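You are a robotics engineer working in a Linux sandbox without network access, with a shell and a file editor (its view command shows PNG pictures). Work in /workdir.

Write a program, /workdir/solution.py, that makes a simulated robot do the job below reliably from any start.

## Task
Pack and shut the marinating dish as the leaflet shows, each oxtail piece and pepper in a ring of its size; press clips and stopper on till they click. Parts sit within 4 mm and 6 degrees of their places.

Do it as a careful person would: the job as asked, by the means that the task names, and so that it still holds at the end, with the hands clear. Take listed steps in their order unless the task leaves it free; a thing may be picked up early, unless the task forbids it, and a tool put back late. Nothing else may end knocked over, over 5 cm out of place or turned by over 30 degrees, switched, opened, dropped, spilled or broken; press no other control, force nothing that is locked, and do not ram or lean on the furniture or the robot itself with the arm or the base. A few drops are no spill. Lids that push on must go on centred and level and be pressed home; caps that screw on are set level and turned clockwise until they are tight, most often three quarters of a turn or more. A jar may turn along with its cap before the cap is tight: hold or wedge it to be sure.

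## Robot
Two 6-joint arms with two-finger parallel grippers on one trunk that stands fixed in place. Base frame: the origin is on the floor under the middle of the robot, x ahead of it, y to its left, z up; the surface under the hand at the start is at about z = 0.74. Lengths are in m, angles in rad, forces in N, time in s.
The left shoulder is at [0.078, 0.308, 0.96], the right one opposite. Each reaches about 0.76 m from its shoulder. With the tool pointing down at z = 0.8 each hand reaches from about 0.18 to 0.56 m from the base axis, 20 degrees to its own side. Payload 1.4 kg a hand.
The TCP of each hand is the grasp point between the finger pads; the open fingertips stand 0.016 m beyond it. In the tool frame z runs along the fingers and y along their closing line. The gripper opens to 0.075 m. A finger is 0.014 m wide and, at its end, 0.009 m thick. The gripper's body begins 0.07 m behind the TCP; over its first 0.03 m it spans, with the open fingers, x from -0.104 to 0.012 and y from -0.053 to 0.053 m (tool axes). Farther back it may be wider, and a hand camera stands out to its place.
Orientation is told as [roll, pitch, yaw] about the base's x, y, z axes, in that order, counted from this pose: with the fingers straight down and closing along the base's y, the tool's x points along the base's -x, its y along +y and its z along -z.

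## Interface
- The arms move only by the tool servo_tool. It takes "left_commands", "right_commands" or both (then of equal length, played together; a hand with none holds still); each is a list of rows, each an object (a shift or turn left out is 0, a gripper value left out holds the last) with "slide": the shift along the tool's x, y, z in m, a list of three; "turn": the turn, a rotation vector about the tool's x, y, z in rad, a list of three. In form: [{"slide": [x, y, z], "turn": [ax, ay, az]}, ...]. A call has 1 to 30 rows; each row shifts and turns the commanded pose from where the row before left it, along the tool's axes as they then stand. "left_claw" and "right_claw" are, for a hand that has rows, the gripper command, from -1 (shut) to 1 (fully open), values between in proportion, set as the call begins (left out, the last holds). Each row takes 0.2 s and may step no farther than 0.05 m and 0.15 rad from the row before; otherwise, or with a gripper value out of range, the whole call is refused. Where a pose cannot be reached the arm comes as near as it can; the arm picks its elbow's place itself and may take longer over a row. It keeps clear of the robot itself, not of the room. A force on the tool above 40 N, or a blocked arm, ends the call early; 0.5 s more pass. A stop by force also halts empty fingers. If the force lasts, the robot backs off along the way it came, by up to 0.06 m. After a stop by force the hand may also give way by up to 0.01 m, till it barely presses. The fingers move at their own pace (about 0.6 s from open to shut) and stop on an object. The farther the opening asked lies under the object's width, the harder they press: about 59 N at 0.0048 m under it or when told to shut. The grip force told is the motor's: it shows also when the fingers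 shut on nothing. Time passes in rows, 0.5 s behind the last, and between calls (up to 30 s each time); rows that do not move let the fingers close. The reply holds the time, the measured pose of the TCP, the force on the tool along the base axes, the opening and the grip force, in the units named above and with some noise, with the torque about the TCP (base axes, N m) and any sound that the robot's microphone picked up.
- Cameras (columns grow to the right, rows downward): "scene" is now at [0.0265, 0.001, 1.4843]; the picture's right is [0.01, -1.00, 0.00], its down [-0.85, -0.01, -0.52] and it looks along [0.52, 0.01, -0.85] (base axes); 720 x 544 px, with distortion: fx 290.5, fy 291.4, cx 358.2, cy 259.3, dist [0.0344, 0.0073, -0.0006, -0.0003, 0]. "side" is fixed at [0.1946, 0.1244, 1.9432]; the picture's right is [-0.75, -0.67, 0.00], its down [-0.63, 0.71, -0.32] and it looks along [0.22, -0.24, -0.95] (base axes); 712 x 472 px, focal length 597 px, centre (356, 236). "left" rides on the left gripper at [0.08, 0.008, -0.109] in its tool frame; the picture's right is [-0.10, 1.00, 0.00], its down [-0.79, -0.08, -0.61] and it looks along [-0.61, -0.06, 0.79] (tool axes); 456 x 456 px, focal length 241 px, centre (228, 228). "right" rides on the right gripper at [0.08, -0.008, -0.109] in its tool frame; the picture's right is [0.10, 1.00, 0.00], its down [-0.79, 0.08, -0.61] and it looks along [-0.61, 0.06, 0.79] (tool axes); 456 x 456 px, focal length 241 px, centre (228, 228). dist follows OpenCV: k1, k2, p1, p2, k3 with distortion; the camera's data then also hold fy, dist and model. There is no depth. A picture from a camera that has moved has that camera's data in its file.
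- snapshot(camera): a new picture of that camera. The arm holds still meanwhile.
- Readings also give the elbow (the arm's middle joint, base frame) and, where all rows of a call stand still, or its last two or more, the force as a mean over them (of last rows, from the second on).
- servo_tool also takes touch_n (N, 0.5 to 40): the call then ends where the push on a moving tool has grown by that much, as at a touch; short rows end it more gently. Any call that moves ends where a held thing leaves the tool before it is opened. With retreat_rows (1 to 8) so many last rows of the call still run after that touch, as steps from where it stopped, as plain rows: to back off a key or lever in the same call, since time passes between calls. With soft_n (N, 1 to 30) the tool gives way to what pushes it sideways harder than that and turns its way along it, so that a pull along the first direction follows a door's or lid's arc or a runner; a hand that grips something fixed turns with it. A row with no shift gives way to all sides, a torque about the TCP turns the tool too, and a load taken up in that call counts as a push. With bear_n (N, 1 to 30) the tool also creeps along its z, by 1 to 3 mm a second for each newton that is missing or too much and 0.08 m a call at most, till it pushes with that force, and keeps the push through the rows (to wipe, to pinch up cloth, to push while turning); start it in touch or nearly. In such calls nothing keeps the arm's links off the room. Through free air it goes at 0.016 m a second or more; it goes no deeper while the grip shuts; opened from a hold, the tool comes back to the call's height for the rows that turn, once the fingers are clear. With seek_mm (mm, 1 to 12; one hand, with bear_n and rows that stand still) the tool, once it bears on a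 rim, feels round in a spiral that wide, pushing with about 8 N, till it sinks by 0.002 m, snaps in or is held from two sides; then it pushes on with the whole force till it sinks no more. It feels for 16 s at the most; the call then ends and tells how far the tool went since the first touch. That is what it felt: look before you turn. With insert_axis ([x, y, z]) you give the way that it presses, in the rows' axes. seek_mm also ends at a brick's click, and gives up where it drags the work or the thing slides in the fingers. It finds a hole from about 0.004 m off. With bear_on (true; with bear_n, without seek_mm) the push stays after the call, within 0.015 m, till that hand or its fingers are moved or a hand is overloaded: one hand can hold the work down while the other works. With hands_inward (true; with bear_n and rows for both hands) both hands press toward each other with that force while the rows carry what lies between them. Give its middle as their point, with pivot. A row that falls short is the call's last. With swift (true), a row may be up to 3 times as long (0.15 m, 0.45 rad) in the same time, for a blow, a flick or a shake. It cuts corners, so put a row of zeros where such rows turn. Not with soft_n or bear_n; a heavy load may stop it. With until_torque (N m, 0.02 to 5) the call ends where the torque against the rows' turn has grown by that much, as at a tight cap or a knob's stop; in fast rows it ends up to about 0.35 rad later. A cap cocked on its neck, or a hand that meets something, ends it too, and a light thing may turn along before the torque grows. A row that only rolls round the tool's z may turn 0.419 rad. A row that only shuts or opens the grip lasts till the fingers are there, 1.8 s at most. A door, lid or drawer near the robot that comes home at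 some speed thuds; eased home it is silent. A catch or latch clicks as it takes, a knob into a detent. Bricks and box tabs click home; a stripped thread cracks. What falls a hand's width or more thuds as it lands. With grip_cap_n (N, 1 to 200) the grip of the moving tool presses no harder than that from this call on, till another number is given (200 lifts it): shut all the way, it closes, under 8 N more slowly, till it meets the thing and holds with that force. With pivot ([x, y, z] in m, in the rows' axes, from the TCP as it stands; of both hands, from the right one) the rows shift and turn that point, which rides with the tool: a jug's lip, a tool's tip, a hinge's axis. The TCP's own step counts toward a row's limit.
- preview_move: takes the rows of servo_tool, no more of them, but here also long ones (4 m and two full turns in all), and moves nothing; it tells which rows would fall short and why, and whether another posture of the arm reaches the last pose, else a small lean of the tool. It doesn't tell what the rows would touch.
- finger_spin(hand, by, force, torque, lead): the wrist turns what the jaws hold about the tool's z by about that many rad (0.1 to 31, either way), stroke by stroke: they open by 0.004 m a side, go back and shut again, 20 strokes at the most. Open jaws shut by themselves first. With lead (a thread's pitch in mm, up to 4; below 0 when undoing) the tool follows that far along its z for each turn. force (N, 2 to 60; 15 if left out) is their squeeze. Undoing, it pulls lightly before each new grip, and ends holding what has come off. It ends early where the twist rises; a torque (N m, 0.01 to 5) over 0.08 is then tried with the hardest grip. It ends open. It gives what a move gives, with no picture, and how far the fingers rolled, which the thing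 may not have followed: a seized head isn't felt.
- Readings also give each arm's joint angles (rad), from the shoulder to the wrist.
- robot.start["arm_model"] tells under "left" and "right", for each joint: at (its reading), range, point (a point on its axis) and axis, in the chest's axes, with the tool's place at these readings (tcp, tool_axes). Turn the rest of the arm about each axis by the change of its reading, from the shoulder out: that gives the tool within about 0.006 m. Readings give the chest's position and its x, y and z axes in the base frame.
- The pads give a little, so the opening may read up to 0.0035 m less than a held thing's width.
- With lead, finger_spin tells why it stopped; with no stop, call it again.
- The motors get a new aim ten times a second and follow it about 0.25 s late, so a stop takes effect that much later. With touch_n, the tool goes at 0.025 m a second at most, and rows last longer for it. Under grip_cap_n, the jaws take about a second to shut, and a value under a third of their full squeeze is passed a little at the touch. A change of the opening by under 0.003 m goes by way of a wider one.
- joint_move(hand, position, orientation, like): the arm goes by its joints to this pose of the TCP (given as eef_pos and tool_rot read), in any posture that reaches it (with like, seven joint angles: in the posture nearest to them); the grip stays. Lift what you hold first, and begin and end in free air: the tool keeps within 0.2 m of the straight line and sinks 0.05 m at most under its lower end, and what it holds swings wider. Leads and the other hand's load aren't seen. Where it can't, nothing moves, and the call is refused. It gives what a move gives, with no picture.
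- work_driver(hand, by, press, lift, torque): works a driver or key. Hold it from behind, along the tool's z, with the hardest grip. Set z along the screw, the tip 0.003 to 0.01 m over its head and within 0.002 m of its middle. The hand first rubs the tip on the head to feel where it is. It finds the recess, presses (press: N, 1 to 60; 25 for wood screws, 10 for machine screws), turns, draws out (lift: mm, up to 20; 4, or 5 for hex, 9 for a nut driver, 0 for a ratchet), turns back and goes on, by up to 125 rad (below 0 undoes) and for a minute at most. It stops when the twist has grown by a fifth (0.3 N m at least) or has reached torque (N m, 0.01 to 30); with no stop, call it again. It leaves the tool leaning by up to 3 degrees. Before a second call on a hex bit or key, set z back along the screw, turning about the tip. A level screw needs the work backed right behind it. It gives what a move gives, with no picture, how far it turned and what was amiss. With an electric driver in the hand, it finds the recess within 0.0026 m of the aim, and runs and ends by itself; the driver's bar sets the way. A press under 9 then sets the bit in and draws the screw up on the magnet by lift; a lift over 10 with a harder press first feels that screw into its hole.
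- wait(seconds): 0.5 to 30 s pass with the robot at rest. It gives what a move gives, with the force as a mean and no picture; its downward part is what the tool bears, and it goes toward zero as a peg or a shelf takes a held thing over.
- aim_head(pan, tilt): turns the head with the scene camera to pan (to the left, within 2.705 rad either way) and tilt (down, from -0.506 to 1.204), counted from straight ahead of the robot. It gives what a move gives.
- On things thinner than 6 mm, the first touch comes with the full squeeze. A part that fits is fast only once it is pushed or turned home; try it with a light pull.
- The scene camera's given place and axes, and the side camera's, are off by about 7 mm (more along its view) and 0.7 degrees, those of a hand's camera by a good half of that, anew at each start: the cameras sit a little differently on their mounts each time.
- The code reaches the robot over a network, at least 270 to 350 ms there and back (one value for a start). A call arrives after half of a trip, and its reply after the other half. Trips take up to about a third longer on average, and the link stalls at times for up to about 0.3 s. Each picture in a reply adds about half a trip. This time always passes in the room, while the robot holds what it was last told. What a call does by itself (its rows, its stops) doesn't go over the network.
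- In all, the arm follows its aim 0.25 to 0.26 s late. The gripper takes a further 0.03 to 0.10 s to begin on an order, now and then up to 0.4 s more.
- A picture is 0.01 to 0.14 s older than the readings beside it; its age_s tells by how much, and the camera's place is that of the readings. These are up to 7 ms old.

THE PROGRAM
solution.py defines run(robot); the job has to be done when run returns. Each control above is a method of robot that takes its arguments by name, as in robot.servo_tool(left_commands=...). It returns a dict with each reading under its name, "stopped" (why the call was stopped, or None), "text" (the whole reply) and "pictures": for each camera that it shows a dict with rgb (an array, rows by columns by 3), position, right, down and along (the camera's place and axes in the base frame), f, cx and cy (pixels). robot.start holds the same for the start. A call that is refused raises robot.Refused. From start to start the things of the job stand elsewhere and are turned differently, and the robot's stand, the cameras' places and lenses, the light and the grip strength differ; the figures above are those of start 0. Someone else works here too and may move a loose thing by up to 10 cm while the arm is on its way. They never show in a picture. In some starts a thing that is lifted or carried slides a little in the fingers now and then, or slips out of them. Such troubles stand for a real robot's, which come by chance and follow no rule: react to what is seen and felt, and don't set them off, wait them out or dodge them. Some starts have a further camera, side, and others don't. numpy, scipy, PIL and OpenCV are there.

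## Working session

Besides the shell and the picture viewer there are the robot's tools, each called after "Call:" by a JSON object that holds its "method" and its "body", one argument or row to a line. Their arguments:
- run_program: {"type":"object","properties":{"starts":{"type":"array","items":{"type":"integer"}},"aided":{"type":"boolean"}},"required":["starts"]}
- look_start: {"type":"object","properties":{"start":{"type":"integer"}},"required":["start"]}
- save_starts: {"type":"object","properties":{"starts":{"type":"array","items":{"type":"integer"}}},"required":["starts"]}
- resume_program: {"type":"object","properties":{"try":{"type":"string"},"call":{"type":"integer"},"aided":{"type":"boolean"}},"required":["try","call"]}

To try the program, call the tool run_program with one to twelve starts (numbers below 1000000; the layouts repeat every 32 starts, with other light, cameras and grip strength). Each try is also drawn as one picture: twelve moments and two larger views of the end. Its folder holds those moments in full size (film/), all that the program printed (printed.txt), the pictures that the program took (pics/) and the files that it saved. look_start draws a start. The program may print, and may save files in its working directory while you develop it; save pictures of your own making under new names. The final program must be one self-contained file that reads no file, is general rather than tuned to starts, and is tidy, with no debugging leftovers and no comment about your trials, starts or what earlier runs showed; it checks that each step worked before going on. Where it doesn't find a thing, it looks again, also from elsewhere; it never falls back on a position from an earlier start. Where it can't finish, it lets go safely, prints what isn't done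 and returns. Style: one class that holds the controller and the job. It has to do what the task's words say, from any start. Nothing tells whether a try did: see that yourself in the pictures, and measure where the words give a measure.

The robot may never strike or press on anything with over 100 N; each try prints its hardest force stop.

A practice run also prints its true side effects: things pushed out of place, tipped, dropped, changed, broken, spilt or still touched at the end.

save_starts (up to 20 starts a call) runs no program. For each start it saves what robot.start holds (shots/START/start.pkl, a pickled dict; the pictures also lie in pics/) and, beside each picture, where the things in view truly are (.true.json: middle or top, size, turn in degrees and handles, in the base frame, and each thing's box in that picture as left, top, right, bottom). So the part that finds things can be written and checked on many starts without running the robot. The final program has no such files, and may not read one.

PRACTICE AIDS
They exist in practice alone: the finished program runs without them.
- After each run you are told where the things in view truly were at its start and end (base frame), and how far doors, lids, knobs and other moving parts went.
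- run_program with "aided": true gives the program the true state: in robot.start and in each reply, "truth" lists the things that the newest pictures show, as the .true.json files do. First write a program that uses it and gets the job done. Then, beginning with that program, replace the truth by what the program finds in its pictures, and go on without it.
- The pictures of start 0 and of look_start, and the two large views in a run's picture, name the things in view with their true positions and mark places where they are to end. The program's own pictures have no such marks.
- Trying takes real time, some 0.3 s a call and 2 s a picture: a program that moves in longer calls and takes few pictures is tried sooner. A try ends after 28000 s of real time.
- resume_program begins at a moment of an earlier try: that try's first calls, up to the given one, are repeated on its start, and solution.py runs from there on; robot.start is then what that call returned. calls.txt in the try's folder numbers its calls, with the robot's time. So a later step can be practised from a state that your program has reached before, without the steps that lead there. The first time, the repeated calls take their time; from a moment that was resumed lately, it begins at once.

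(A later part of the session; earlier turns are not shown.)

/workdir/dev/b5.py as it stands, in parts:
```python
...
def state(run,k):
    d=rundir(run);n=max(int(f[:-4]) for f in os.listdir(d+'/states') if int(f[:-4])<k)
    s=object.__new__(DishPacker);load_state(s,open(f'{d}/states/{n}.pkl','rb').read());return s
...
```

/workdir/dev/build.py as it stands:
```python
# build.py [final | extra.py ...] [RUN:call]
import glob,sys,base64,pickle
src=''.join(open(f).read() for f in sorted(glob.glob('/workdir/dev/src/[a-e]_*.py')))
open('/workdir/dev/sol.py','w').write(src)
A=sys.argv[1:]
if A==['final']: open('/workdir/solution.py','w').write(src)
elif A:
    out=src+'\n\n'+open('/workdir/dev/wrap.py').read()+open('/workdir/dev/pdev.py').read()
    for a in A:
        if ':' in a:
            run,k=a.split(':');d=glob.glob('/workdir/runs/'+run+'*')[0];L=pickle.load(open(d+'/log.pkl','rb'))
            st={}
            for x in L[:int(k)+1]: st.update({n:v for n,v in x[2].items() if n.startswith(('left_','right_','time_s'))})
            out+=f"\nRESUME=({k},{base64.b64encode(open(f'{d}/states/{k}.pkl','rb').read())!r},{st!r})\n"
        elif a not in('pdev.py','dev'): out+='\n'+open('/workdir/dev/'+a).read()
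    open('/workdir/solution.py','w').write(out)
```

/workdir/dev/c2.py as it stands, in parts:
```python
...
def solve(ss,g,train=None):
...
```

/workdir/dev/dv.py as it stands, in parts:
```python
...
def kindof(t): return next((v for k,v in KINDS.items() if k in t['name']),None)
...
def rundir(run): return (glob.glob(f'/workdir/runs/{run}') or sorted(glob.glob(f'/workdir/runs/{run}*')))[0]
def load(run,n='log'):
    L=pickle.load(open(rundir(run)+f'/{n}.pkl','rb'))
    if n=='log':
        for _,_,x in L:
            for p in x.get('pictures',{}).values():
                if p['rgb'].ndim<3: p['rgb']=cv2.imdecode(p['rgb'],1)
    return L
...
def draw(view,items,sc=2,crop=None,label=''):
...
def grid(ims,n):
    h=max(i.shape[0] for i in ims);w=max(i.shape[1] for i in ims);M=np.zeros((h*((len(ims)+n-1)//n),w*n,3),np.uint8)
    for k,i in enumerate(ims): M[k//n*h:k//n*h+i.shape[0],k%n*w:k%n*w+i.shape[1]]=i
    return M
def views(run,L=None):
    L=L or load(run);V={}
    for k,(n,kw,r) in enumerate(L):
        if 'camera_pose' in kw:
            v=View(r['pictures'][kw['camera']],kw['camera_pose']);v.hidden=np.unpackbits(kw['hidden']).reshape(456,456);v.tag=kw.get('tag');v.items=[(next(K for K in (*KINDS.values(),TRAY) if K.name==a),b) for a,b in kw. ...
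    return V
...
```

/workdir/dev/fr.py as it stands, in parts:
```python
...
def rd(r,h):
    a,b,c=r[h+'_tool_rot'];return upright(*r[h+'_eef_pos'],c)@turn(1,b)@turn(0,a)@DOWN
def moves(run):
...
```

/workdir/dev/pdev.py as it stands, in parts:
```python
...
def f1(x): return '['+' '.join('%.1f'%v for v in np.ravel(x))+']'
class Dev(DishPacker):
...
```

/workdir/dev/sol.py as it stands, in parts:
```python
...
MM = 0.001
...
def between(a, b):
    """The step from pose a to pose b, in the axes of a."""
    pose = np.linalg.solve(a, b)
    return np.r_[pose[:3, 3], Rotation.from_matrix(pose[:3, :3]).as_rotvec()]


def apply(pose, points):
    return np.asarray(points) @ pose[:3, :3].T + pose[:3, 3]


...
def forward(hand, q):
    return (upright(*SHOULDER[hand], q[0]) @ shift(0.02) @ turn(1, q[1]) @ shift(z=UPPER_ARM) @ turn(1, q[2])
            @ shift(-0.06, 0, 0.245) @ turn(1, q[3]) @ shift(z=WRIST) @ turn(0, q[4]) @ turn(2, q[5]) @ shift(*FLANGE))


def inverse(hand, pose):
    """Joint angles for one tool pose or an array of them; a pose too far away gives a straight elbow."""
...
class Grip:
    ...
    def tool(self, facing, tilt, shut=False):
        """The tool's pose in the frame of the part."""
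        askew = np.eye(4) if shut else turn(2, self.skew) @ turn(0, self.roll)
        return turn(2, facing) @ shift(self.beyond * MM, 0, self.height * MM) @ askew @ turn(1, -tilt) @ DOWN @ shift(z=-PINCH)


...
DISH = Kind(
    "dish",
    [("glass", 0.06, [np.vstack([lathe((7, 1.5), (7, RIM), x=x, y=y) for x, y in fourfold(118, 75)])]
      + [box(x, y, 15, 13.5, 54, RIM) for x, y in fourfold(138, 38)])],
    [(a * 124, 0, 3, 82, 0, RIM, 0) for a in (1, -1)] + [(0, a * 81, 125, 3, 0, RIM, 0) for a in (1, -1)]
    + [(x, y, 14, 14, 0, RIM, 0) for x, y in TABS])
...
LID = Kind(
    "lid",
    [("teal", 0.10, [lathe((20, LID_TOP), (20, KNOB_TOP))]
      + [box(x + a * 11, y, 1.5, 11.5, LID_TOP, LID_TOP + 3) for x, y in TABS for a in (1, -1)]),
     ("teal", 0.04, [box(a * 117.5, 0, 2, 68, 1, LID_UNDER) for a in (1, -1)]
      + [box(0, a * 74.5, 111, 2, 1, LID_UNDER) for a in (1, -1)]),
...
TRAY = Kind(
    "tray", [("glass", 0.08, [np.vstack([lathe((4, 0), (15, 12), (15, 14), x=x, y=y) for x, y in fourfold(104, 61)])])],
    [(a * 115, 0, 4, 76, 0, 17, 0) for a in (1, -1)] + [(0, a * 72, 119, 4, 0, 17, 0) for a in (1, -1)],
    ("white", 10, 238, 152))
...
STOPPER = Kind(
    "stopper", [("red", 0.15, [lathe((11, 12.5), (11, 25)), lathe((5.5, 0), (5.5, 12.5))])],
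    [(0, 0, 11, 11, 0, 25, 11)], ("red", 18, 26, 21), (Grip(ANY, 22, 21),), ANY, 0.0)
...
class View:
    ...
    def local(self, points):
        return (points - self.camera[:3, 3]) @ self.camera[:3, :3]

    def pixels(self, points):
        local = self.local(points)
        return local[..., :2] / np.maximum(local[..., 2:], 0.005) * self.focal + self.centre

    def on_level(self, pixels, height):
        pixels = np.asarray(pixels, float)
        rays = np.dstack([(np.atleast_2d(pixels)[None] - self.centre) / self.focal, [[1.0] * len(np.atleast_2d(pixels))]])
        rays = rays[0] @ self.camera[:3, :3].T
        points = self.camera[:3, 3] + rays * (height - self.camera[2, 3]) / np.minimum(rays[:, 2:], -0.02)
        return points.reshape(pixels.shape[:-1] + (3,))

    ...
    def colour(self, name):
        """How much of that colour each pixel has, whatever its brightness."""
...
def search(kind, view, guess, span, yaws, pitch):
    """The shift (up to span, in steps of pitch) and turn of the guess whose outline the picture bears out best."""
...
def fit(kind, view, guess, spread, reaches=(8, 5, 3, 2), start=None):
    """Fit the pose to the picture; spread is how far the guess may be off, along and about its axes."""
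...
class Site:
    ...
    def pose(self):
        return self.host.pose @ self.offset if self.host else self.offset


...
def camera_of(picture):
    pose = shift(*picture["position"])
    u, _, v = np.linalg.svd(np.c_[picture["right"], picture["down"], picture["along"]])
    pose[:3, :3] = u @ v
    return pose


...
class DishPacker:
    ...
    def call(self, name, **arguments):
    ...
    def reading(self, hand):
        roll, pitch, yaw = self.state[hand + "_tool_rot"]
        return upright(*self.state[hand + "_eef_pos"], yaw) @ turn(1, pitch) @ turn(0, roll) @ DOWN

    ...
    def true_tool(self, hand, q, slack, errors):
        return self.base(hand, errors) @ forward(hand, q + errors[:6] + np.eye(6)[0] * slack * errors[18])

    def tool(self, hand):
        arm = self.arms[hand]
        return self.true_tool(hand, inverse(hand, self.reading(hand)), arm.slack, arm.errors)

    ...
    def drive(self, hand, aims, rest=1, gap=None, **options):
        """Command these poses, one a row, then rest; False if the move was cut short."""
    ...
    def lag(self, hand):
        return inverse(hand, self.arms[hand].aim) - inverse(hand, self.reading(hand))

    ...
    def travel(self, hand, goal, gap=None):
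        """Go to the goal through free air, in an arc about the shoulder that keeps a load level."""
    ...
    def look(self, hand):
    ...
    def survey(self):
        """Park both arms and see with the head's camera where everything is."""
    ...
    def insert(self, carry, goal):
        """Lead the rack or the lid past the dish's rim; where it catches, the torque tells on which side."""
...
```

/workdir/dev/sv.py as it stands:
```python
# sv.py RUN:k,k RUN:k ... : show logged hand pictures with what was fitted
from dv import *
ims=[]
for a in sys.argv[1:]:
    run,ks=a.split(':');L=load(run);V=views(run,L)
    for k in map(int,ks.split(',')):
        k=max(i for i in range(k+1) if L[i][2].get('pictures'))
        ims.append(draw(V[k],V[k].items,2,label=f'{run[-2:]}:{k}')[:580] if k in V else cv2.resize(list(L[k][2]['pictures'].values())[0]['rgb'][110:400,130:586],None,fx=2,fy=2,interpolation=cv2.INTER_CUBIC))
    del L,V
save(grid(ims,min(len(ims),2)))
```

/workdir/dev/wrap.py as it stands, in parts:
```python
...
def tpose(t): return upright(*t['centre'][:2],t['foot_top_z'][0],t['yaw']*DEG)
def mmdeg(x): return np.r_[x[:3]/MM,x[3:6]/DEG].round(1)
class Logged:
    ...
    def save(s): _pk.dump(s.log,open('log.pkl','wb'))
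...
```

```bash
cd /workdir/runs;  p(){ awk -v a=$2 -v b=$3 '$1>=a && $1<=b' $1/notes.txt | grep -v -E "locate lid|hold" | sed -E 's/ [0-9]+s +/ /; s/ M\[[^]]*\]//; s/ oxtail//; s/tool off \[[^]]*\]//' | cut -c1-120; }; p 024_start20 641 700; for r in 024_start9 024_start19; do echo; n=$(grep "PLAN stopper" $r/notes.txt | head -1 | cut -d' ' -f1); p $r $n 900; done; cd ../dev; cat > /tmp/z.py <<'EOF'
import sys;sys.path.insert(0,'/workdir/dev')
from dv import *
for run in ('024_start20','024_start9','024_start19'):
    L=pickle.load(open(rundir(run)+'/log.pkl','rb'));o=None
    for k,(n,a,r) in enumerate(L):
        T={kindof(t):t for t in r.get('truth') or []} if r.get('pictures') else {}
        if STOPPER in T and LID in T and T[STOPPER]['foot_top_z'][0]>.8 and T[STOPPER]['foot_top_z'][0]<.82: print(run,k,T[STOPPER]['centre'],T[STOPPER]['foot_top_z'],T[LID]['centre'],T[LID]['foot_top_z'])
EOF
python /tmp/z.py
```

```text
641 aim:  world [-0.5 0.7 18.3] TRUE[0.4 2.0 22.5 -64.0] tilt 0 EST[-0.3 0.9 18.3]
642 lower [4.5] at [-0.0 0.5 5.4] F[-0.5 -1.1 1.1] lag[-1.0 -0.4 -4.7]
643 aim:  world [0.1 0.4 6.4] TRUE[0.2 1.0 9.5 -64.0] tilt 1 EST[0.1 0.4 6.2]
644 lower [-3.0] at [-0.5 0.1 -1.6] F[0.1 0.4 1.9] lag[-0.7 -0.4 -6.1]
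645 !! snap 
646 push (4, 0) at [-0.2 -0.3 -2.3] [0.1 -0.1 -0.0] F[-1.0 -0.9 -0.6] lag[-0.6 -0.8 -4.2]
649 CONFIRM stopper True TRUE[0.2 1.0 9.5 -64.0] tilt 1 EST[0.0 0.0 0.0]
650 END

575 CONFIRM clip True TRUE[-1.5 -1.6 12.0 1.0] tilt 1 EST[0.0 0.0 0.0]
575 PLAN stopper [586.4 -200.4 740.0] right seat [373.5 -76.2 813.5] cost 3.7 w22 face 315 tilt 0 spin 270   cpu 0.0
580 locate stopper  sup 1.00 c0.94 seen 0.98 h0 moved [-1.3 -0.9 -0.1 -0.0 0.0 -0.0] err[0.9 -10.9 -0.1 -47.1]
583 lower [36.0 13.0 0.0] at [1.6 2.0 3.1] F[1.7 0.1 -0.6] lag[-1.1 0.7 2.5]
584 take True gap 19.8
587 aim:  world [3.2 -3.1 44.3] TRUE[3.1 -1.8 43.5 47.0] tilt 1 EST[3.5 -2.8 44.5]
589 lower [27.5 18.5] at [-0.7 0.5 19.1] F[-0.6 0.0 -0.3] lag[0.1 0.9 0.4]
590 aim:  world [-0.3 1.1 18.5] TRUE[-0.1 2.0 19.5 47.0] tilt 1 EST[-0.3 1.1 18.4]
591 lower [4.5] at [-0.0 -0.1 7.4] F[-3.3 -3.1 1.1] lag[-0.4 1.7 -2.6]
592 aim:  world [0.4 -0.6 8.2] TRUE[-0.1 1.0 8.5 47.0] tilt 1 EST[0.3 -0.4 7.8]
593 !! snap 
593 lower [-3.0] at [0.2 -0.6 -0.0] F[-0.5 0.0 5.6] lag[-0.2 1.6 -5.6]
596 CONFIRM stopper True TRUE[-0.1 1.0 8.5 47.0] tilt 1 EST[0.0 -0.0 0.0]
597 END

633 CONFIRM clip True TRUE[0.8 2.1 9.0 0.0] tilt 0 EST[0.0 0.0 0.0]
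633 PLAN stopper [548.7 -33.8 740.0] right seat [310.5 -181.0 813.5] cost 4.9 w22 face 90 tilt -8 spin 300   cpu 0.0
635 locate stopper  sup 1.00 c0.92 seen 0.97 h0 moved [-16.3 -0.5 0.3 -0.0 -0.0 -0.0] err[16.0 -8.6 0.3 31.3]
635 take False gap 37.8
637 survey 17 dish[-2.9 -10.9 0.0 0.1] stop[16.0 -8.6 0.0 31.3]
637 PLAN stopper [565.0 -32.6 740.0] right REST [340.0 -484.0 740.0] cost 5.9 w22 face 240 tilt 23 spin 150   cpu 2.1
639 locate stopper NONE sup 0.05 c0.09 seen 0.98 h0 moved [-24.1 -22.1 0.0 0.0 0.0 -0.0] err[39.2 14.4 0.0 31.3]
639 SETBACK the stopper is not where it was seen
643 survey 17 dish[-2.9 -10.9 0.0 0.1] stop[-0.7 -10.8 0.0 28.3]
643 PLAN stopper [548.3 -34.8 740.0] right seat [310.5 -181.0 813.5] cost 5.1 w22 face 330 tilt -8 spin 60   cpu 0.1
646 locate stopper  sup 1.00 c0.95 seen 0.97 h0 moved [-0.3 -1.9 -0.1 0.0 -0.0 0.0] err[-0.3 -8.9 -0.1 28.3]
649 lower [36.0 13.0 0.0] at [-0.2 0.1 0.4] F[-0.4 0.6 0.4] lag[-2.2 -0.0 1.3]
650 take True gap 18.4
654 aim:  world [1.2 -1.7 42.4] TRUE[0.0 -0.0 44.5 -27.0] tilt 1 EST[1.9 -0.9 43.5]
656 lower [27.5 18.5] at [0.4 0.1 17.2] F[3.5 -0.8 0.4] lag[-2.3 1.9 2.6]
657 aim:  world [0.5 0.3 18.4] TRUE[-0.5 0.8 19.5 -27.0] tilt 1 EST[0.4 0.4 18.4]
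658 lower [4.5] at [0.7 0.4 7.1] F[-2.1 -1.8 1.6] lag[-2.8 1.5 -0.1]
659 aim:  world [0.6 0.4 7.6] TRUE[-0.5 0.8 9.5 -27.0] tilt 1 EST[0.5 0.5 7.1]
660 !! snap 
660 lower [-3.0] at [0.7 0.0 -1.1] F[-0.3 -1.3 5.5] lag[-3.4 1.2 -2.0]
663 CONFIRM stopper True TRUE[-0.5 0.8 9.5 -27.0] tilt 1 EST[-0.0 0.0 0.0]
664 END
024_start20 550 [0.365, -0.103, 0.829] [0.816, 0.841] [0.365, -0.103, 0.81] [0.793, 0.827]
024_start20 629 [0.366, -0.103, 0.829] [0.816, 0.841] [0.366, -0.103, 0.81] [0.793, 0.827]
024_start20 631 [0.366, -0.103, 0.829] [0.816, 0.841] [0.366, -0.103, 0.81] [0.793, 0.827]
```

```bash
cd /workdir/dev; cat > /tmp/z.py <<'EOF'
import sys;sys.path.insert(0,'/workdir/dev')
from fr import *
for run,ks in (('024_start19',(633,635,639,646)),('023_start11',(94,))):
  L=pickle.load(open(rundir(run)+'/log.pkl','rb'))
  for k in ks:
    n,a,r=L[k]
    if n!='snapshot': continue
    h=a['camera'];j=max(i for i in range(k) if h+'_joint angles' in L[i][2]);R=rd(L[j][2],h);q=inverse(h,R)
    mount=np.linalg.solve(rd(L[0][2],h),camera_of(L[0][2]['pictures'][h]));T=camera_of(r['pictures'][h])@np.linalg.inv(mount)
    print(run,k,h,'q',q,'raw',L[j][2][h+'_joint angles'],'\n  fk-read',mmdeg(between(R,forward(h,q))),'cam-read',mmdeg(between(R,T)),'true-read',mmdeg(between(R,a['tool'])),L[j][2]['text'][:0],len(L[j][1][h+'_commands']),r['pictures'][h].get('age_s'))
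EOF
python /tmp/z.py; python sv.py 024_start19:635,639
```

```text
024_start19 635 right q [ 0.414  1.25   0.512  1.252 -0.124  1.927] raw [0.415, 1.25, 0.0, 0.51, 1.253, 1.447, 1.929] 
  fk-read [-0.  0. -0. -0.  0.  0.] cam-read [ 0.3 -1.8  0.3  0.2 -0.1  0.1] true-read [-20.1  -3.7   1.    2.9  -1.    1.4]  17 0.033
024_start19 639 right q [ 0.487  1.26   0.449  1.003 -0.215 -0.572] raw [0.487, 1.26, 0.0, 0.449, 1.004, 1.356, -0.572] 
  fk-read [-0. -0. -0. -0.  0. -0.] cam-read [ 2.6  1.4  3.6 -0.4  0.8  0.1] true-read [22.7 -6.5  0.2 -1.9  3.2  1.5]  30 0.041
024_start19 646 right q [ 0.637  1.228  0.565  1.229  0.127 -1.983] raw [0.637, 1.229, 0.0, 0.562, 1.23, 1.698, -1.983] 
  fk-read [ 0.  0. -0.  0.  0. -0.] cam-read [-0.7 -1.4 -0.2  0.   0.2  0.1] true-read [10.2 19.2  6.  -2.8 -1.   0.7]  9 0.049
023_start11 94 left q [-0.432  1.232  0.492  1.321  0.014 -1.835] raw [0.433, 1.229, 0.0, 0.501, 1.316, 1.557, 1.836] 
  fk-read [-0.  0. -0. -0. -0.  0.] cam-read [-1.1  5.8  5.3 -1.2 -0.3 -0. ] true-read [-23.2  -2.5   9.4  -4.   -1.7  -0.9]  28 0.021
```

View /workdir/dev/img/m.png

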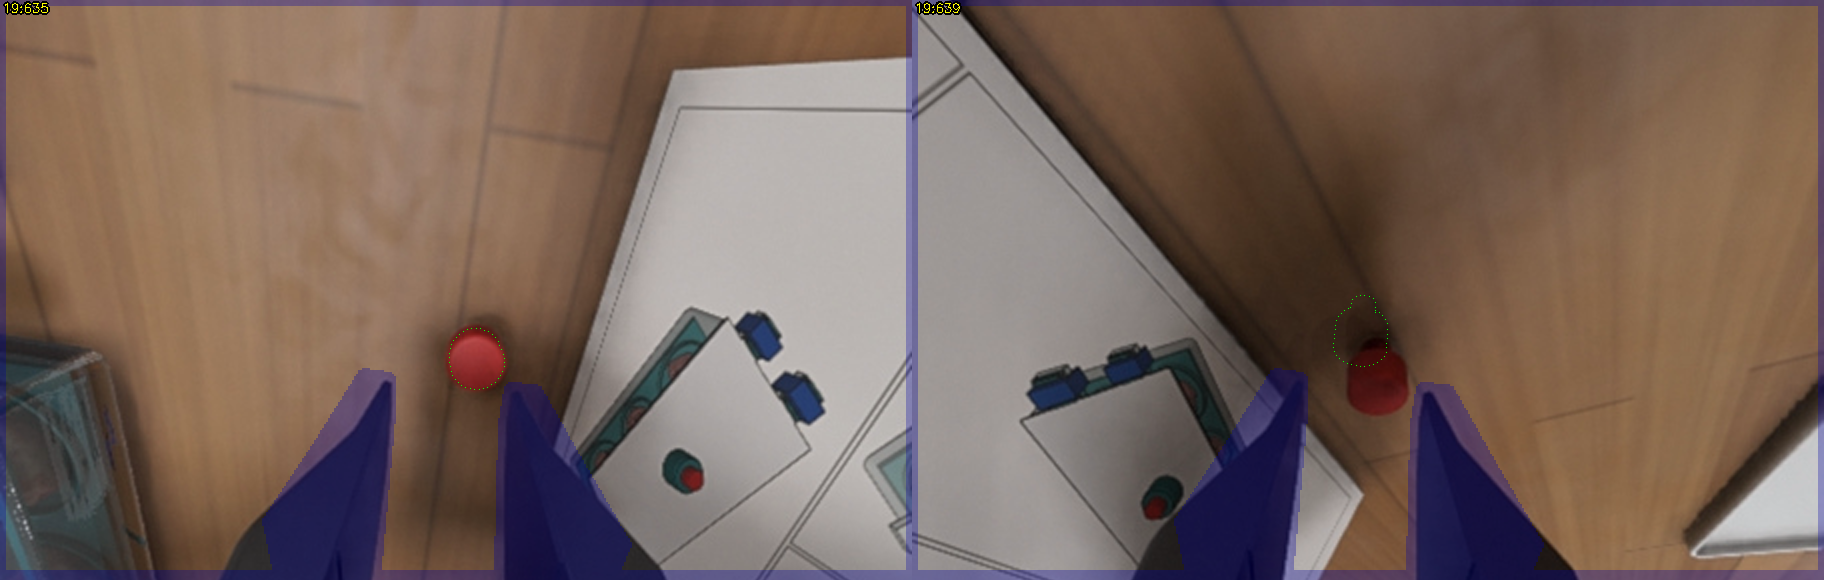

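```bash
cd /workdir/dev; cat > /tmp/z.py <<'EOF'
import sys;sys.path.insert(0,'/workdir/dev')
from fr import *
run='024_start19';L=load(run);V=views(run,L)
for k in (635,639,646):
    v=V[k];t=next(t for t in v.truth if kindof(t) is STOPPER);T=tpose(t)
    g=search(STOPPER,v,T,.05,[0],.003);s=fit(STOPPER,v,g,[.01,.01,.001,.005,.005,1e-4],(5,3,2));print(k,(s.pose-T)[:3,3]/MM,s.support,t['centre'],'cam',v.camera[:3,3],'F',L[k-1][2]['right_contact_force'],L[k-1][2]['right_torque'])
for m in moves(run):
    if 630<m['k']<647 and m['h']=='right': print(m['k'],len(m['A']),'lag',(m['A'][-1]-m['q'])*1000,'last steps',np.abs(np.diff(m['A'],axis=0)).max(1)[-5:])
print([ (t['name'],t['centre']) for t in V[635].truth if not kindof(t)])
EOF
python /tmp/z.py; grep calibrated ../runs/024_start19/notes.txt; grep -E "locate (clip|small|large|pepper|stopper)" ../runs/024_start19/notes.txt | grep -o "^[0-9]* \|err.*" | paste -d' ' - - | awk '{printf "%s:%s,%s ", $1,$2,$3}' | sed 's/err\[//g' | fold -w 200
```

```text
635 [16.014 -8.605  0.259] 0.9459459459459459 [0.549, -0.024, 0.752] cam [0.541 0.029 0.952] F [-7.6, -3.7, 0.0] [0.02, -0.04, 0.01]
639 [44.656 40.897  0.066] 0.42105263157894735 [0.549, -0.024, 0.752] cam [ 0.518 -0.147  0.897] F [-7.4, -3.4, -0.2] [0.04, -0.04, -0.04]
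646 [-0.4   -8.746 -0.079] 1.0 [0.549, -0.024, 0.752] cam [ 0.61  -0.064  0.948] F [-3.9, -3.9, -0.1] [0.02, 0.0, 0.01]
[]
21 64s calibrated left [0.1 0.1 0.1 0.3 -0.1 0.3] [-1.2 -9.4 0.7 0.1 -0.1 0.0] [2.0 2.2 8.5 0.4 -0.1 0.0]
111 300s calibrated right [-0.1 0.7 -0.4 3.4 -0.6 0.8] [9.0 -13.7 -4.9 -0.1 -0.9 -0.0] [1.0 4.1 -9.0 -0.2 0.1 0.1]
114:-0.9,-9.9 114:-0.7,-9.4 114:-2.0,-10.0 114:-2.2,-9.7 131:-2.7,-11.7 133:-2.3,-10.4 133:-1.0,-10.3 149:-2.4,-11.0 169:-2.8,-10.8 171:-1.6,-9.0 171:-1.8,-9.1 171:-2.2,-10.5 188:-2.1,-10.7 192:-1.4,-
8.6 192:-1.6,-9.6 209:-1.3,-9.8 212:-2.9,-8.6 212:-4.0,-9.2 229:-4.6,-10.9 231:-5.6,-8.4 257:-3.3,-11.8 277:-4.0,-10.8 293:-2.8,-11.5 313:-3.9,-11.4 317:-2.6,-10.5 351:-4.2,-10.7 353:-3.7,-10.6 362:-2
.7,-10.0 379:-2.8,-11.4 399:-2.7,-11.0 415:-2.9,-11.7 420:-0.4,-6.7 438:-1.9,-12.7 459:-3.7,-12.5 461:-2.2,-11.8 461:-2.1,-11.4 461:-1.9,-11.4 463:-4.8,-9.9 463:-1.1,-10.9 463:-2.1,-11.9 463:-1.2,-11.
1 463:-2.7,-12.2 463:-1.6,-11.9 465:-1.8,-9.9 486:-4.1,-8.8 506:-4.4,-9.1 508:-2.3,-11.0 508:-2.0,-11.1 508:-4.7,-10.3 508:-1.6,-10.6 508:-2.6,-11.3 508:-1.2,-10.3 508:-2.2,-12.5 508:-1.5,-11.6 532:-1
.3,-11.8 532:-1.4,-12.9 574:-0.4,-9.9 574:-0.3,-9.8 593:-0.9,-11.7 613:-1.4,-9.9 635:16.0,-8.6 639:39.2,14.4 646:-0.3,-8.9 
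```

```bash
cd /workdir/dev; cat > /tmp/z.py <<'EOF'
import sys;sys.path.insert(0,'/workdir/dev')
from fr import *
run='024_start19';L=load(run);V=views(run,L)
v=V[639];print(v.on_level([(1378-912)/2,385/2],0.76),v.tool[:3,3],v.pixels(np.array([.549,-.033,.76])))
for k in range(633,641):
    n,a,r=L[k];print(k,n,r.get('time_s'),r.get('right_eef_pos'),r.get('right_joint angles'),r.get('right_contact_force'),len(a.get('right_commands',[])),r['stopped'])
print(L[638][2]['text'][:900])
EOF
python /tmp/z.py
```

```text
[0.593 0.022 0.76 ] [ 0.572 -0.035  0.821] [261.668 134.875]
633 servo_tool 1364.4 [0.2712, -0.3132, 0.8553] [-0.248, -0.113, 0.0, 2.445, 0.77, 1.593, 1.325] [0.4, -0.4, -0.3] 7 None
634 servo_tool 1368.8 [0.5548, -0.0153, 0.8258] [0.415, 1.25, 0.0, 0.51, 1.253, 1.447, 1.929] [-7.6, -3.7, 0.0] 17 None
635 snapshot None None None None 0 None
636 servo_tool 1376.0 [0.0285, -0.5989, 0.9604] [-1.662, 0.225, 0.0, 1.644, 1.216, 1.588, -0.026] [-1.0, -1.5, 0.6] 28 None
637 snapshot None None None None 0 None
638 servo_tool 1385.4 [0.5751, -0.0138, 0.8313] [0.487, 1.26, 0.0, 0.449, 1.004, 1.356, -0.572] [-7.4, -3.4, -0.2] 30 None
639 snapshot None None None None 0 None
640 servo_tool 1387.6 [0.5673, -0.0176, 0.814] [0.487, 1.288, 0.0, 0.449, 1.025, 1.356, -0.576] [2.9, 1.9, 0.4] 3 None
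time_s: 1385.4
left_eef_pos: [0.0368, 0.6099, 0.9574]
left_tool_rot: [0.003, -0.004, 1.663]
left_contact_force: [0.1, -1.2, 0.1]
left_torque: [0.0, -0.01, -0.01]
left_finger_gap: 0.0501
left_finger_force: 0.1
left_joint angles: [-1.646, 0.316, 0.0, 1.546, 1.276, 1.574, 0.017]
left_elbow: [0.0511, 0.4042, 1.2107]
right_eef_pos: [0.5751, -0.0138, 0.8313]
right_tool_rot: [-0.07, -0.472, 1.122]
right_contact_force: [-7.4, -3.4, -0.2]
right_torque: [0.04, -0.04, -0.04]
right_finger_gap: 0.0378
right_finger_force: 0.1
right_joint angles: [0.487, 1.26, 0.0, 0.449, 1.004, 1.356, -0.572]
right_elbow: [0.301, -0.1722, 1.0418]
right joints allow a turn about the tool's z of: [0.0, -1.396]
chest position: [-0.0, -0.0, 0.9599]
chest axes: [[1.0, 0.0, 0.0], [0.0, 1.0, 0.0], [0.0, 0.0, 1.0]]
head pan, tilt: [-0.119, 1.002]
```

```bash
cd /workdir/dev; cat > /tmp/z.py <<'EOF'
import sys;sys.path.insert(0,'/workdir/dev')
from b5 import *
run='024_start19';L=load(run);V=views(run,L);ims=[]
for k in (635,639,646):
    s=state(run,k);v=V[k];it=[(t.kind,t.pose) for t in s.things if t.kind in (TRAY,DISH,STOPPER)]
    im=draw(v,it,1,label=k)
    for b in s.leaflets:
        P=apply(b.pose,np.vstack([np.linspace((-.05,-.21,-.15),(-.05,.21,-.15),200),np.linspace((-.05,.21,-.15),(-.05,.21,.15),100),np.linspace((-.05,-.21,-.15),(-.05,-.21,.15),100)]))
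        for p,l in zip(v.pixels(P),v.local(P)):
            if l[2]>.02 and abs(p).max()<2000: cv2.circle(im,tuple(p.astype(int).tolist()),1,(255,0,0),-1)
    ims.append(im[:300]);print([b.pose[:3,3] for b in s.leaflets])
ims.append(L[637][2]['pictures']['scene']['rgb'][60:360,130:586])
save(grid(ims,2))
print(L[0][2]['arm_model']['right'])
EOF
python /tmp/z.py | cut -c1-1500
```

```text
[array([0.916, 0.284, 0.843]), array([ 0.712, -0.16 ,  0.843]), array([0.72 , 0.684, 0.843])]
[array([0.916, 0.284, 0.843]), array([ 0.712, -0.16 ,  0.843]), array([0.72 , 0.684, 0.843])]
[array([0.916, 0.284, 0.843]), array([ 0.712, -0.16 ,  0.843]), array([0.72 , 0.684, 0.843])]
{'at': [0.30631, 0.27, 0.0, 1.56032, 1.30498, 1.56224, 0.30665], 'range': [[-2.58309, 3.01942], [-1.53589, 2.05949], [0.0, 0.0], [0.03491, 3.05433], [-1.53589, 1.53589], [0.03491, 3.10669], [-2.05949, 2.05949]], 'point': [[0.06, -0.3, -0.0409], [0.0791, -0.2939, 0.0], [0.0791, -0.2939, 0.0], [0.1462, -0.2727, 0.2544], [0.3866, -0.1967, 0.2496], [0.4247, -0.1846, 0.1758], [0.3872, -0.1962, 0.1403]], 'axis': [[0.0, 0.0, 1.0], [-0.3016, 0.9534, 0.0], [0.0, 0.0, 0.0], [-0.3016, 0.9534, 0.0], [-0.3016, 0.9534, 0.0], [-0.9534, -0.3016, -0.0062], [0.0033, 0.01, -0.9999]], 'slides': [False, False, False, False, False, False, False], 'tcp': [0.3436, -0.1949, 0.0091], 'tool_axes': [[-1.0, 0.0002, -0.0033], [0.0002, 1.0, 0.01], [0.0033, 0.01, -0.9999]]}
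```

View /workdir/dev/img/m.png

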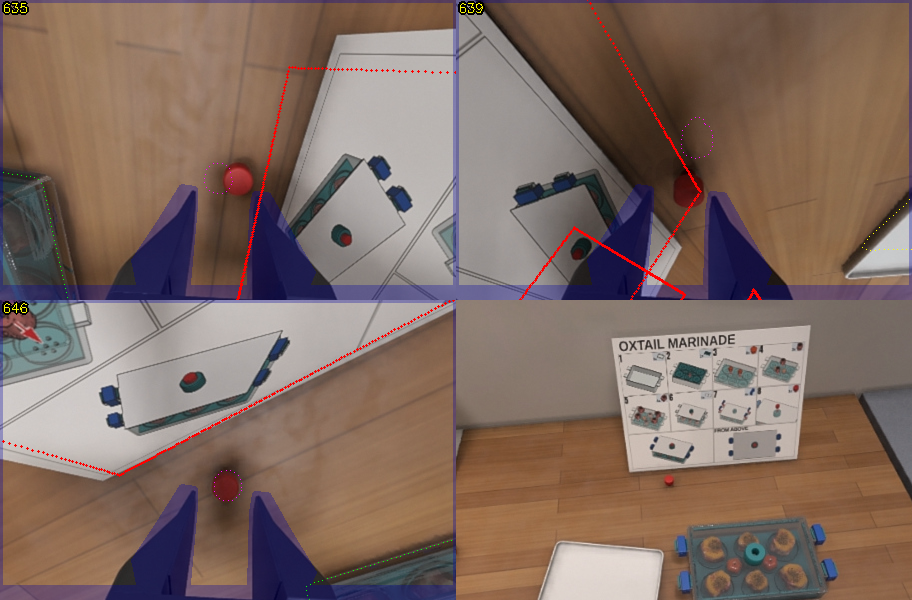

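```bash
cd /workdir/dev; cat > p12.py <<'EOF'
def probe(s):
    h='right';arm=s.arms[h]
    for q in ([0.487,1.26,0.449,1.003,-0.215,-0.572],[0.414,1.25,0.512,1.252,-0.124,1.927]):
        s.survey();G=s.true_tool(h,np.array(q),0,arm.errors);s.travel(h,G,.038)
        print('end',f1(inverse(h,s.reading(h))*1000),'lag',f1(s.lag(h)*1000),s.state[h+'_contact_force'])
        for i in range(5):
            v=s.look(h);m=v.colour('red')>.9;m[285:]=0;px=np.argwhere(m).mean(0)[::-1]
            print('  ',f1(v.joints*1000),f1(px),f1(v.on_level(px,.76)/MM))
            if i==2: s.call('wait',seconds=1)
            if i==3: s.drive(h,[],3)
            if i>=2: print('   then',f1(inverse(h,s.reading(h))*1000),s.state[h+'_contact_force'])
Dev.probe=probe
EOF
python build.py p12.py
```

```text
(no output)
```

Call:
{"method": "run_program", "body": {
  "starts": [19],
  "aided": true
}}

```text
start 19: the program ran to its end; ended at 48 s after 21 calls; force stops 0; side effects: none; picture: runs/027_start19/film.png
truly, at the start (base frame, m): marinating dish middle [0.313, -0.17, 0.77], turned -92.0 degrees; marinating rack middle [0.596, 0.209, 0.761], turned -168.0 degrees; large curried oxtail piece middle [0.274, 0.334, 0.757], turned 116.0 degrees; large curried oxtail piece middle [0.389, 0.211, 0.761], turned -176.0 degrees; large curried oxtail piece middle [0.276, 0.069, 0.761], turned 51.0 degrees; large curried oxtail piece middle [0.309, 0.216, 0.761], turned 118.0 degrees; small curried oxtail piece middle [0.289, 0.144, 0.761], turned -83.0 degrees; small curried oxtail piece middle [0.342, 0.053, 0.761], turned -16.0 degrees; scotch bonnet pepper middle [0.433, -0.064, 0.756], turned 179.0 degrees; scotch bonnet pepper middle [0.477, -0.003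, 0.756], turned -41.0 degrees; marinating lid middle [0.436, -0.478, 0.757], turned -2.0 degrees; lid clip middle [0.491, -0.072, 0.751], turned -147.0 degrees; lid clip middle [0.505, -0.173, 0.751], turned 62.0 degrees; lid clip middle [0.473, -0.255, 0.751], turned -20.0 degrees; lid clip middle [0.516, -0.292, 0.751], turned -170.0 degrees; vent stopper middle [0.549, -0.024, 0.752], turned 151.0 degrees
truly, at the end (base frame, m): marinating dish middle [0.313, -0.17, 0.77], turned -92.0 degrees; marinating rack middle [0.596, 0.209, 0.761], turned -168.0 degrees; large curried oxtail piece middle [0.274, 0.334, 0.757], turned 116.0 degrees; large curried oxtail piece middle [0.389, 0.211, 0.761], turned -176.0 degrees; large curried oxtail piece middle [0.276, 0.069, 0.761], turned 51.0 degrees; large curried oxtail piece middle [0.309, 0.216, 0.761], turned 118.0 degrees; small curried oxtail piece middle [0.289, 0.144, 0.761], turned -83.0 degrees; small curried oxtail piece middle [0.342, 0.053, 0.761], turned -16.0 degrees; scotch bonnet pepper middle [0.433, -0.064, 0.756], turned 179.0 degrees; scotch bonnet pepper middle [0.477, -0.003, 0.756], turned -41.0 degrees; marinating lid middle [0.436, -0.478, 0.757], turned -2.0 degrees; lid clip middle [0.491, -0.072, 0.751], turned -147.0 degrees; lid clip middle [0.505, -0.173, 0.751], turned 62.0 degrees; lid clip middle [0.473, -0.255, 0.751], turned -20.0 degrees; lid clip middle [0.516, -0.292, 0.751], turned -170.0 degrees; vent stopper middle [0.549, -0.024, 0.752], turned 151.0 degrees
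end [479.1 1249.2 429.8 1003.5 -214.8 -573.4] lag [5.9 10.8 19.2 -0.5 -0.2 1.4] [-6.5, -3.2, 0.2]
   [483.3 1285.5 344.5 1036.8 -211.4 -572.2] [259.0 167.9] [586.5 46.2 760.0]
   [483.7 1295.9 350.8 1049.4 -211.4 -571.9] [270.2 161.1] [564.4 26.1 760.0]
   [483.6 1294.9 353.7 1048.4 -211.4 -572.0] [274.8 139.9] [555.3 4.3 760.0]
   then [481.3 1263.5 409.7 1015.3 -214.5 -573.2] [-6.2, -2.7, -0.1]
   [483.4 1298.9 337.8 1051.7 -211.3 -572.3] [279.9 141.2] [554.8 10.0 760.0]
   then [481.2 1262.1 412.8 1012.8 -215.0 -573.1] [-4.2, -3.1, 0.4]
   [483.5 1302.0 331.5 1054.5 -211.3 -572.4] [282.4 139.9] [552.9 9.4 760.0]
   then [481.2 1262.1 412.8 1012.8 -215.0 -573.1] [-4.2, -3.1, 0.4]
end [407.0 1274.5 473.8 1278.6 -128.0 1920.6] lag [5.0 -24.5 38.2 -26.6 4.0 6.4] [-4.8, -2.6, 0.0]
   [408.6 1258.9 502.0 1260.1 -129.0 1922.1] [236.7 179.8] [562.5 -15.1 760.0]
   [408.7 1259.1 501.5 1260.1 -128.9 1922.3] [236.5 179.7] [562.4 -15.0 760.0]
   [408.7 1258.8 501.8 1260.0 -128.9 1922.3] [236.4 179.8] [562.4 -15.1 760.0]
   then [407.2 1275.1 467.9 1278.4 -128.1 1921.6] [-4.7, -1.5, -0.3]
   [408.8 1259.7 499.1 1261.0 -128.8 1922.3] [236.8 179.9] [563.0 -15.1 760.0]
   then [406.9 1281.8 454.0 1286.3 -129.4 1921.2] [-4.3, -1.9, -1.5]
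   [408.6 1259.2 499.6 1260.1 -128.6 1922.1] [235.8 179.7] [562.4 -15.1 760.0]
   then [406.9 1281.8 454.0 1286.3 -129.4 1921.2] [-4.3, -1.9, -1.5]
```

```bash
cd /workdir/dev; cat > /tmp/z.py <<'EOF'
import sys;sys.path.insert(0,'/workdir/dev')
from dv import *
L=load('027_start19');ims=[]
for k,(n,a,r) in enumerate(L):
    p=r.get('pictures',{}).get('right')
    print(k,n,r.get('time_s'),len(a.get('right_commands',[])),r.get('right_joint angles'),p and (p.get('age_s'),np.round(p['position'],4)))
    if p and 0<k<13: ims.append(p['rgb'][:300])
save(grid(ims,3))
EOF
python /tmp/z.py | head -14
```

```text
0 start 0.0 0 [0.307, 0.271, 0.0, 1.56, 1.306, 1.562, 0.307] (0.047, array([ 0.263, -0.203,  1.079]))
1 servo_tool 4.4 18 [-1.656, 0.278, 0.0, 1.597, 1.251, 1.573, 0.0] None
2 servo_tool 9.5 0 [-1.656, 0.278, 0.0, 1.597, 1.251, 1.573, 0.0] None
3 snapshot None 0 None None
4 servo_tool 20.5 30 [0.48, 1.25, 0.0, 0.428, 1.005, 1.356, -0.574] None
5 snapshot None 0 None (0.027, array([ 0.528, -0.122,  0.905]))
6 snapshot None 0 None (0.034, array([ 0.525, -0.123,  0.899]))
7 snapshot None 0 None (0.031, array([ 0.525, -0.124,  0.899]))
8 wait 24.0 0 [0.482, 1.262, 0.0, 0.414, 1.012, 1.356, -0.572] None
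9 snapshot None 0 None (0.044, array([ 0.526, -0.123,  0.901]))
10 servo_tool 26.0 3 [0.482, 1.262, 0.0, 0.412, 1.012, 1.356, -0.572] None
11 snapshot None 0 None (0.023, array([ 0.526, -0.123,  0.901]))
12 servo_tool 33.4 30 [-1.653, 0.284, 0.0, 1.58, 1.26, 1.573, 0.0] None
13 snapshot None 0 None None
```

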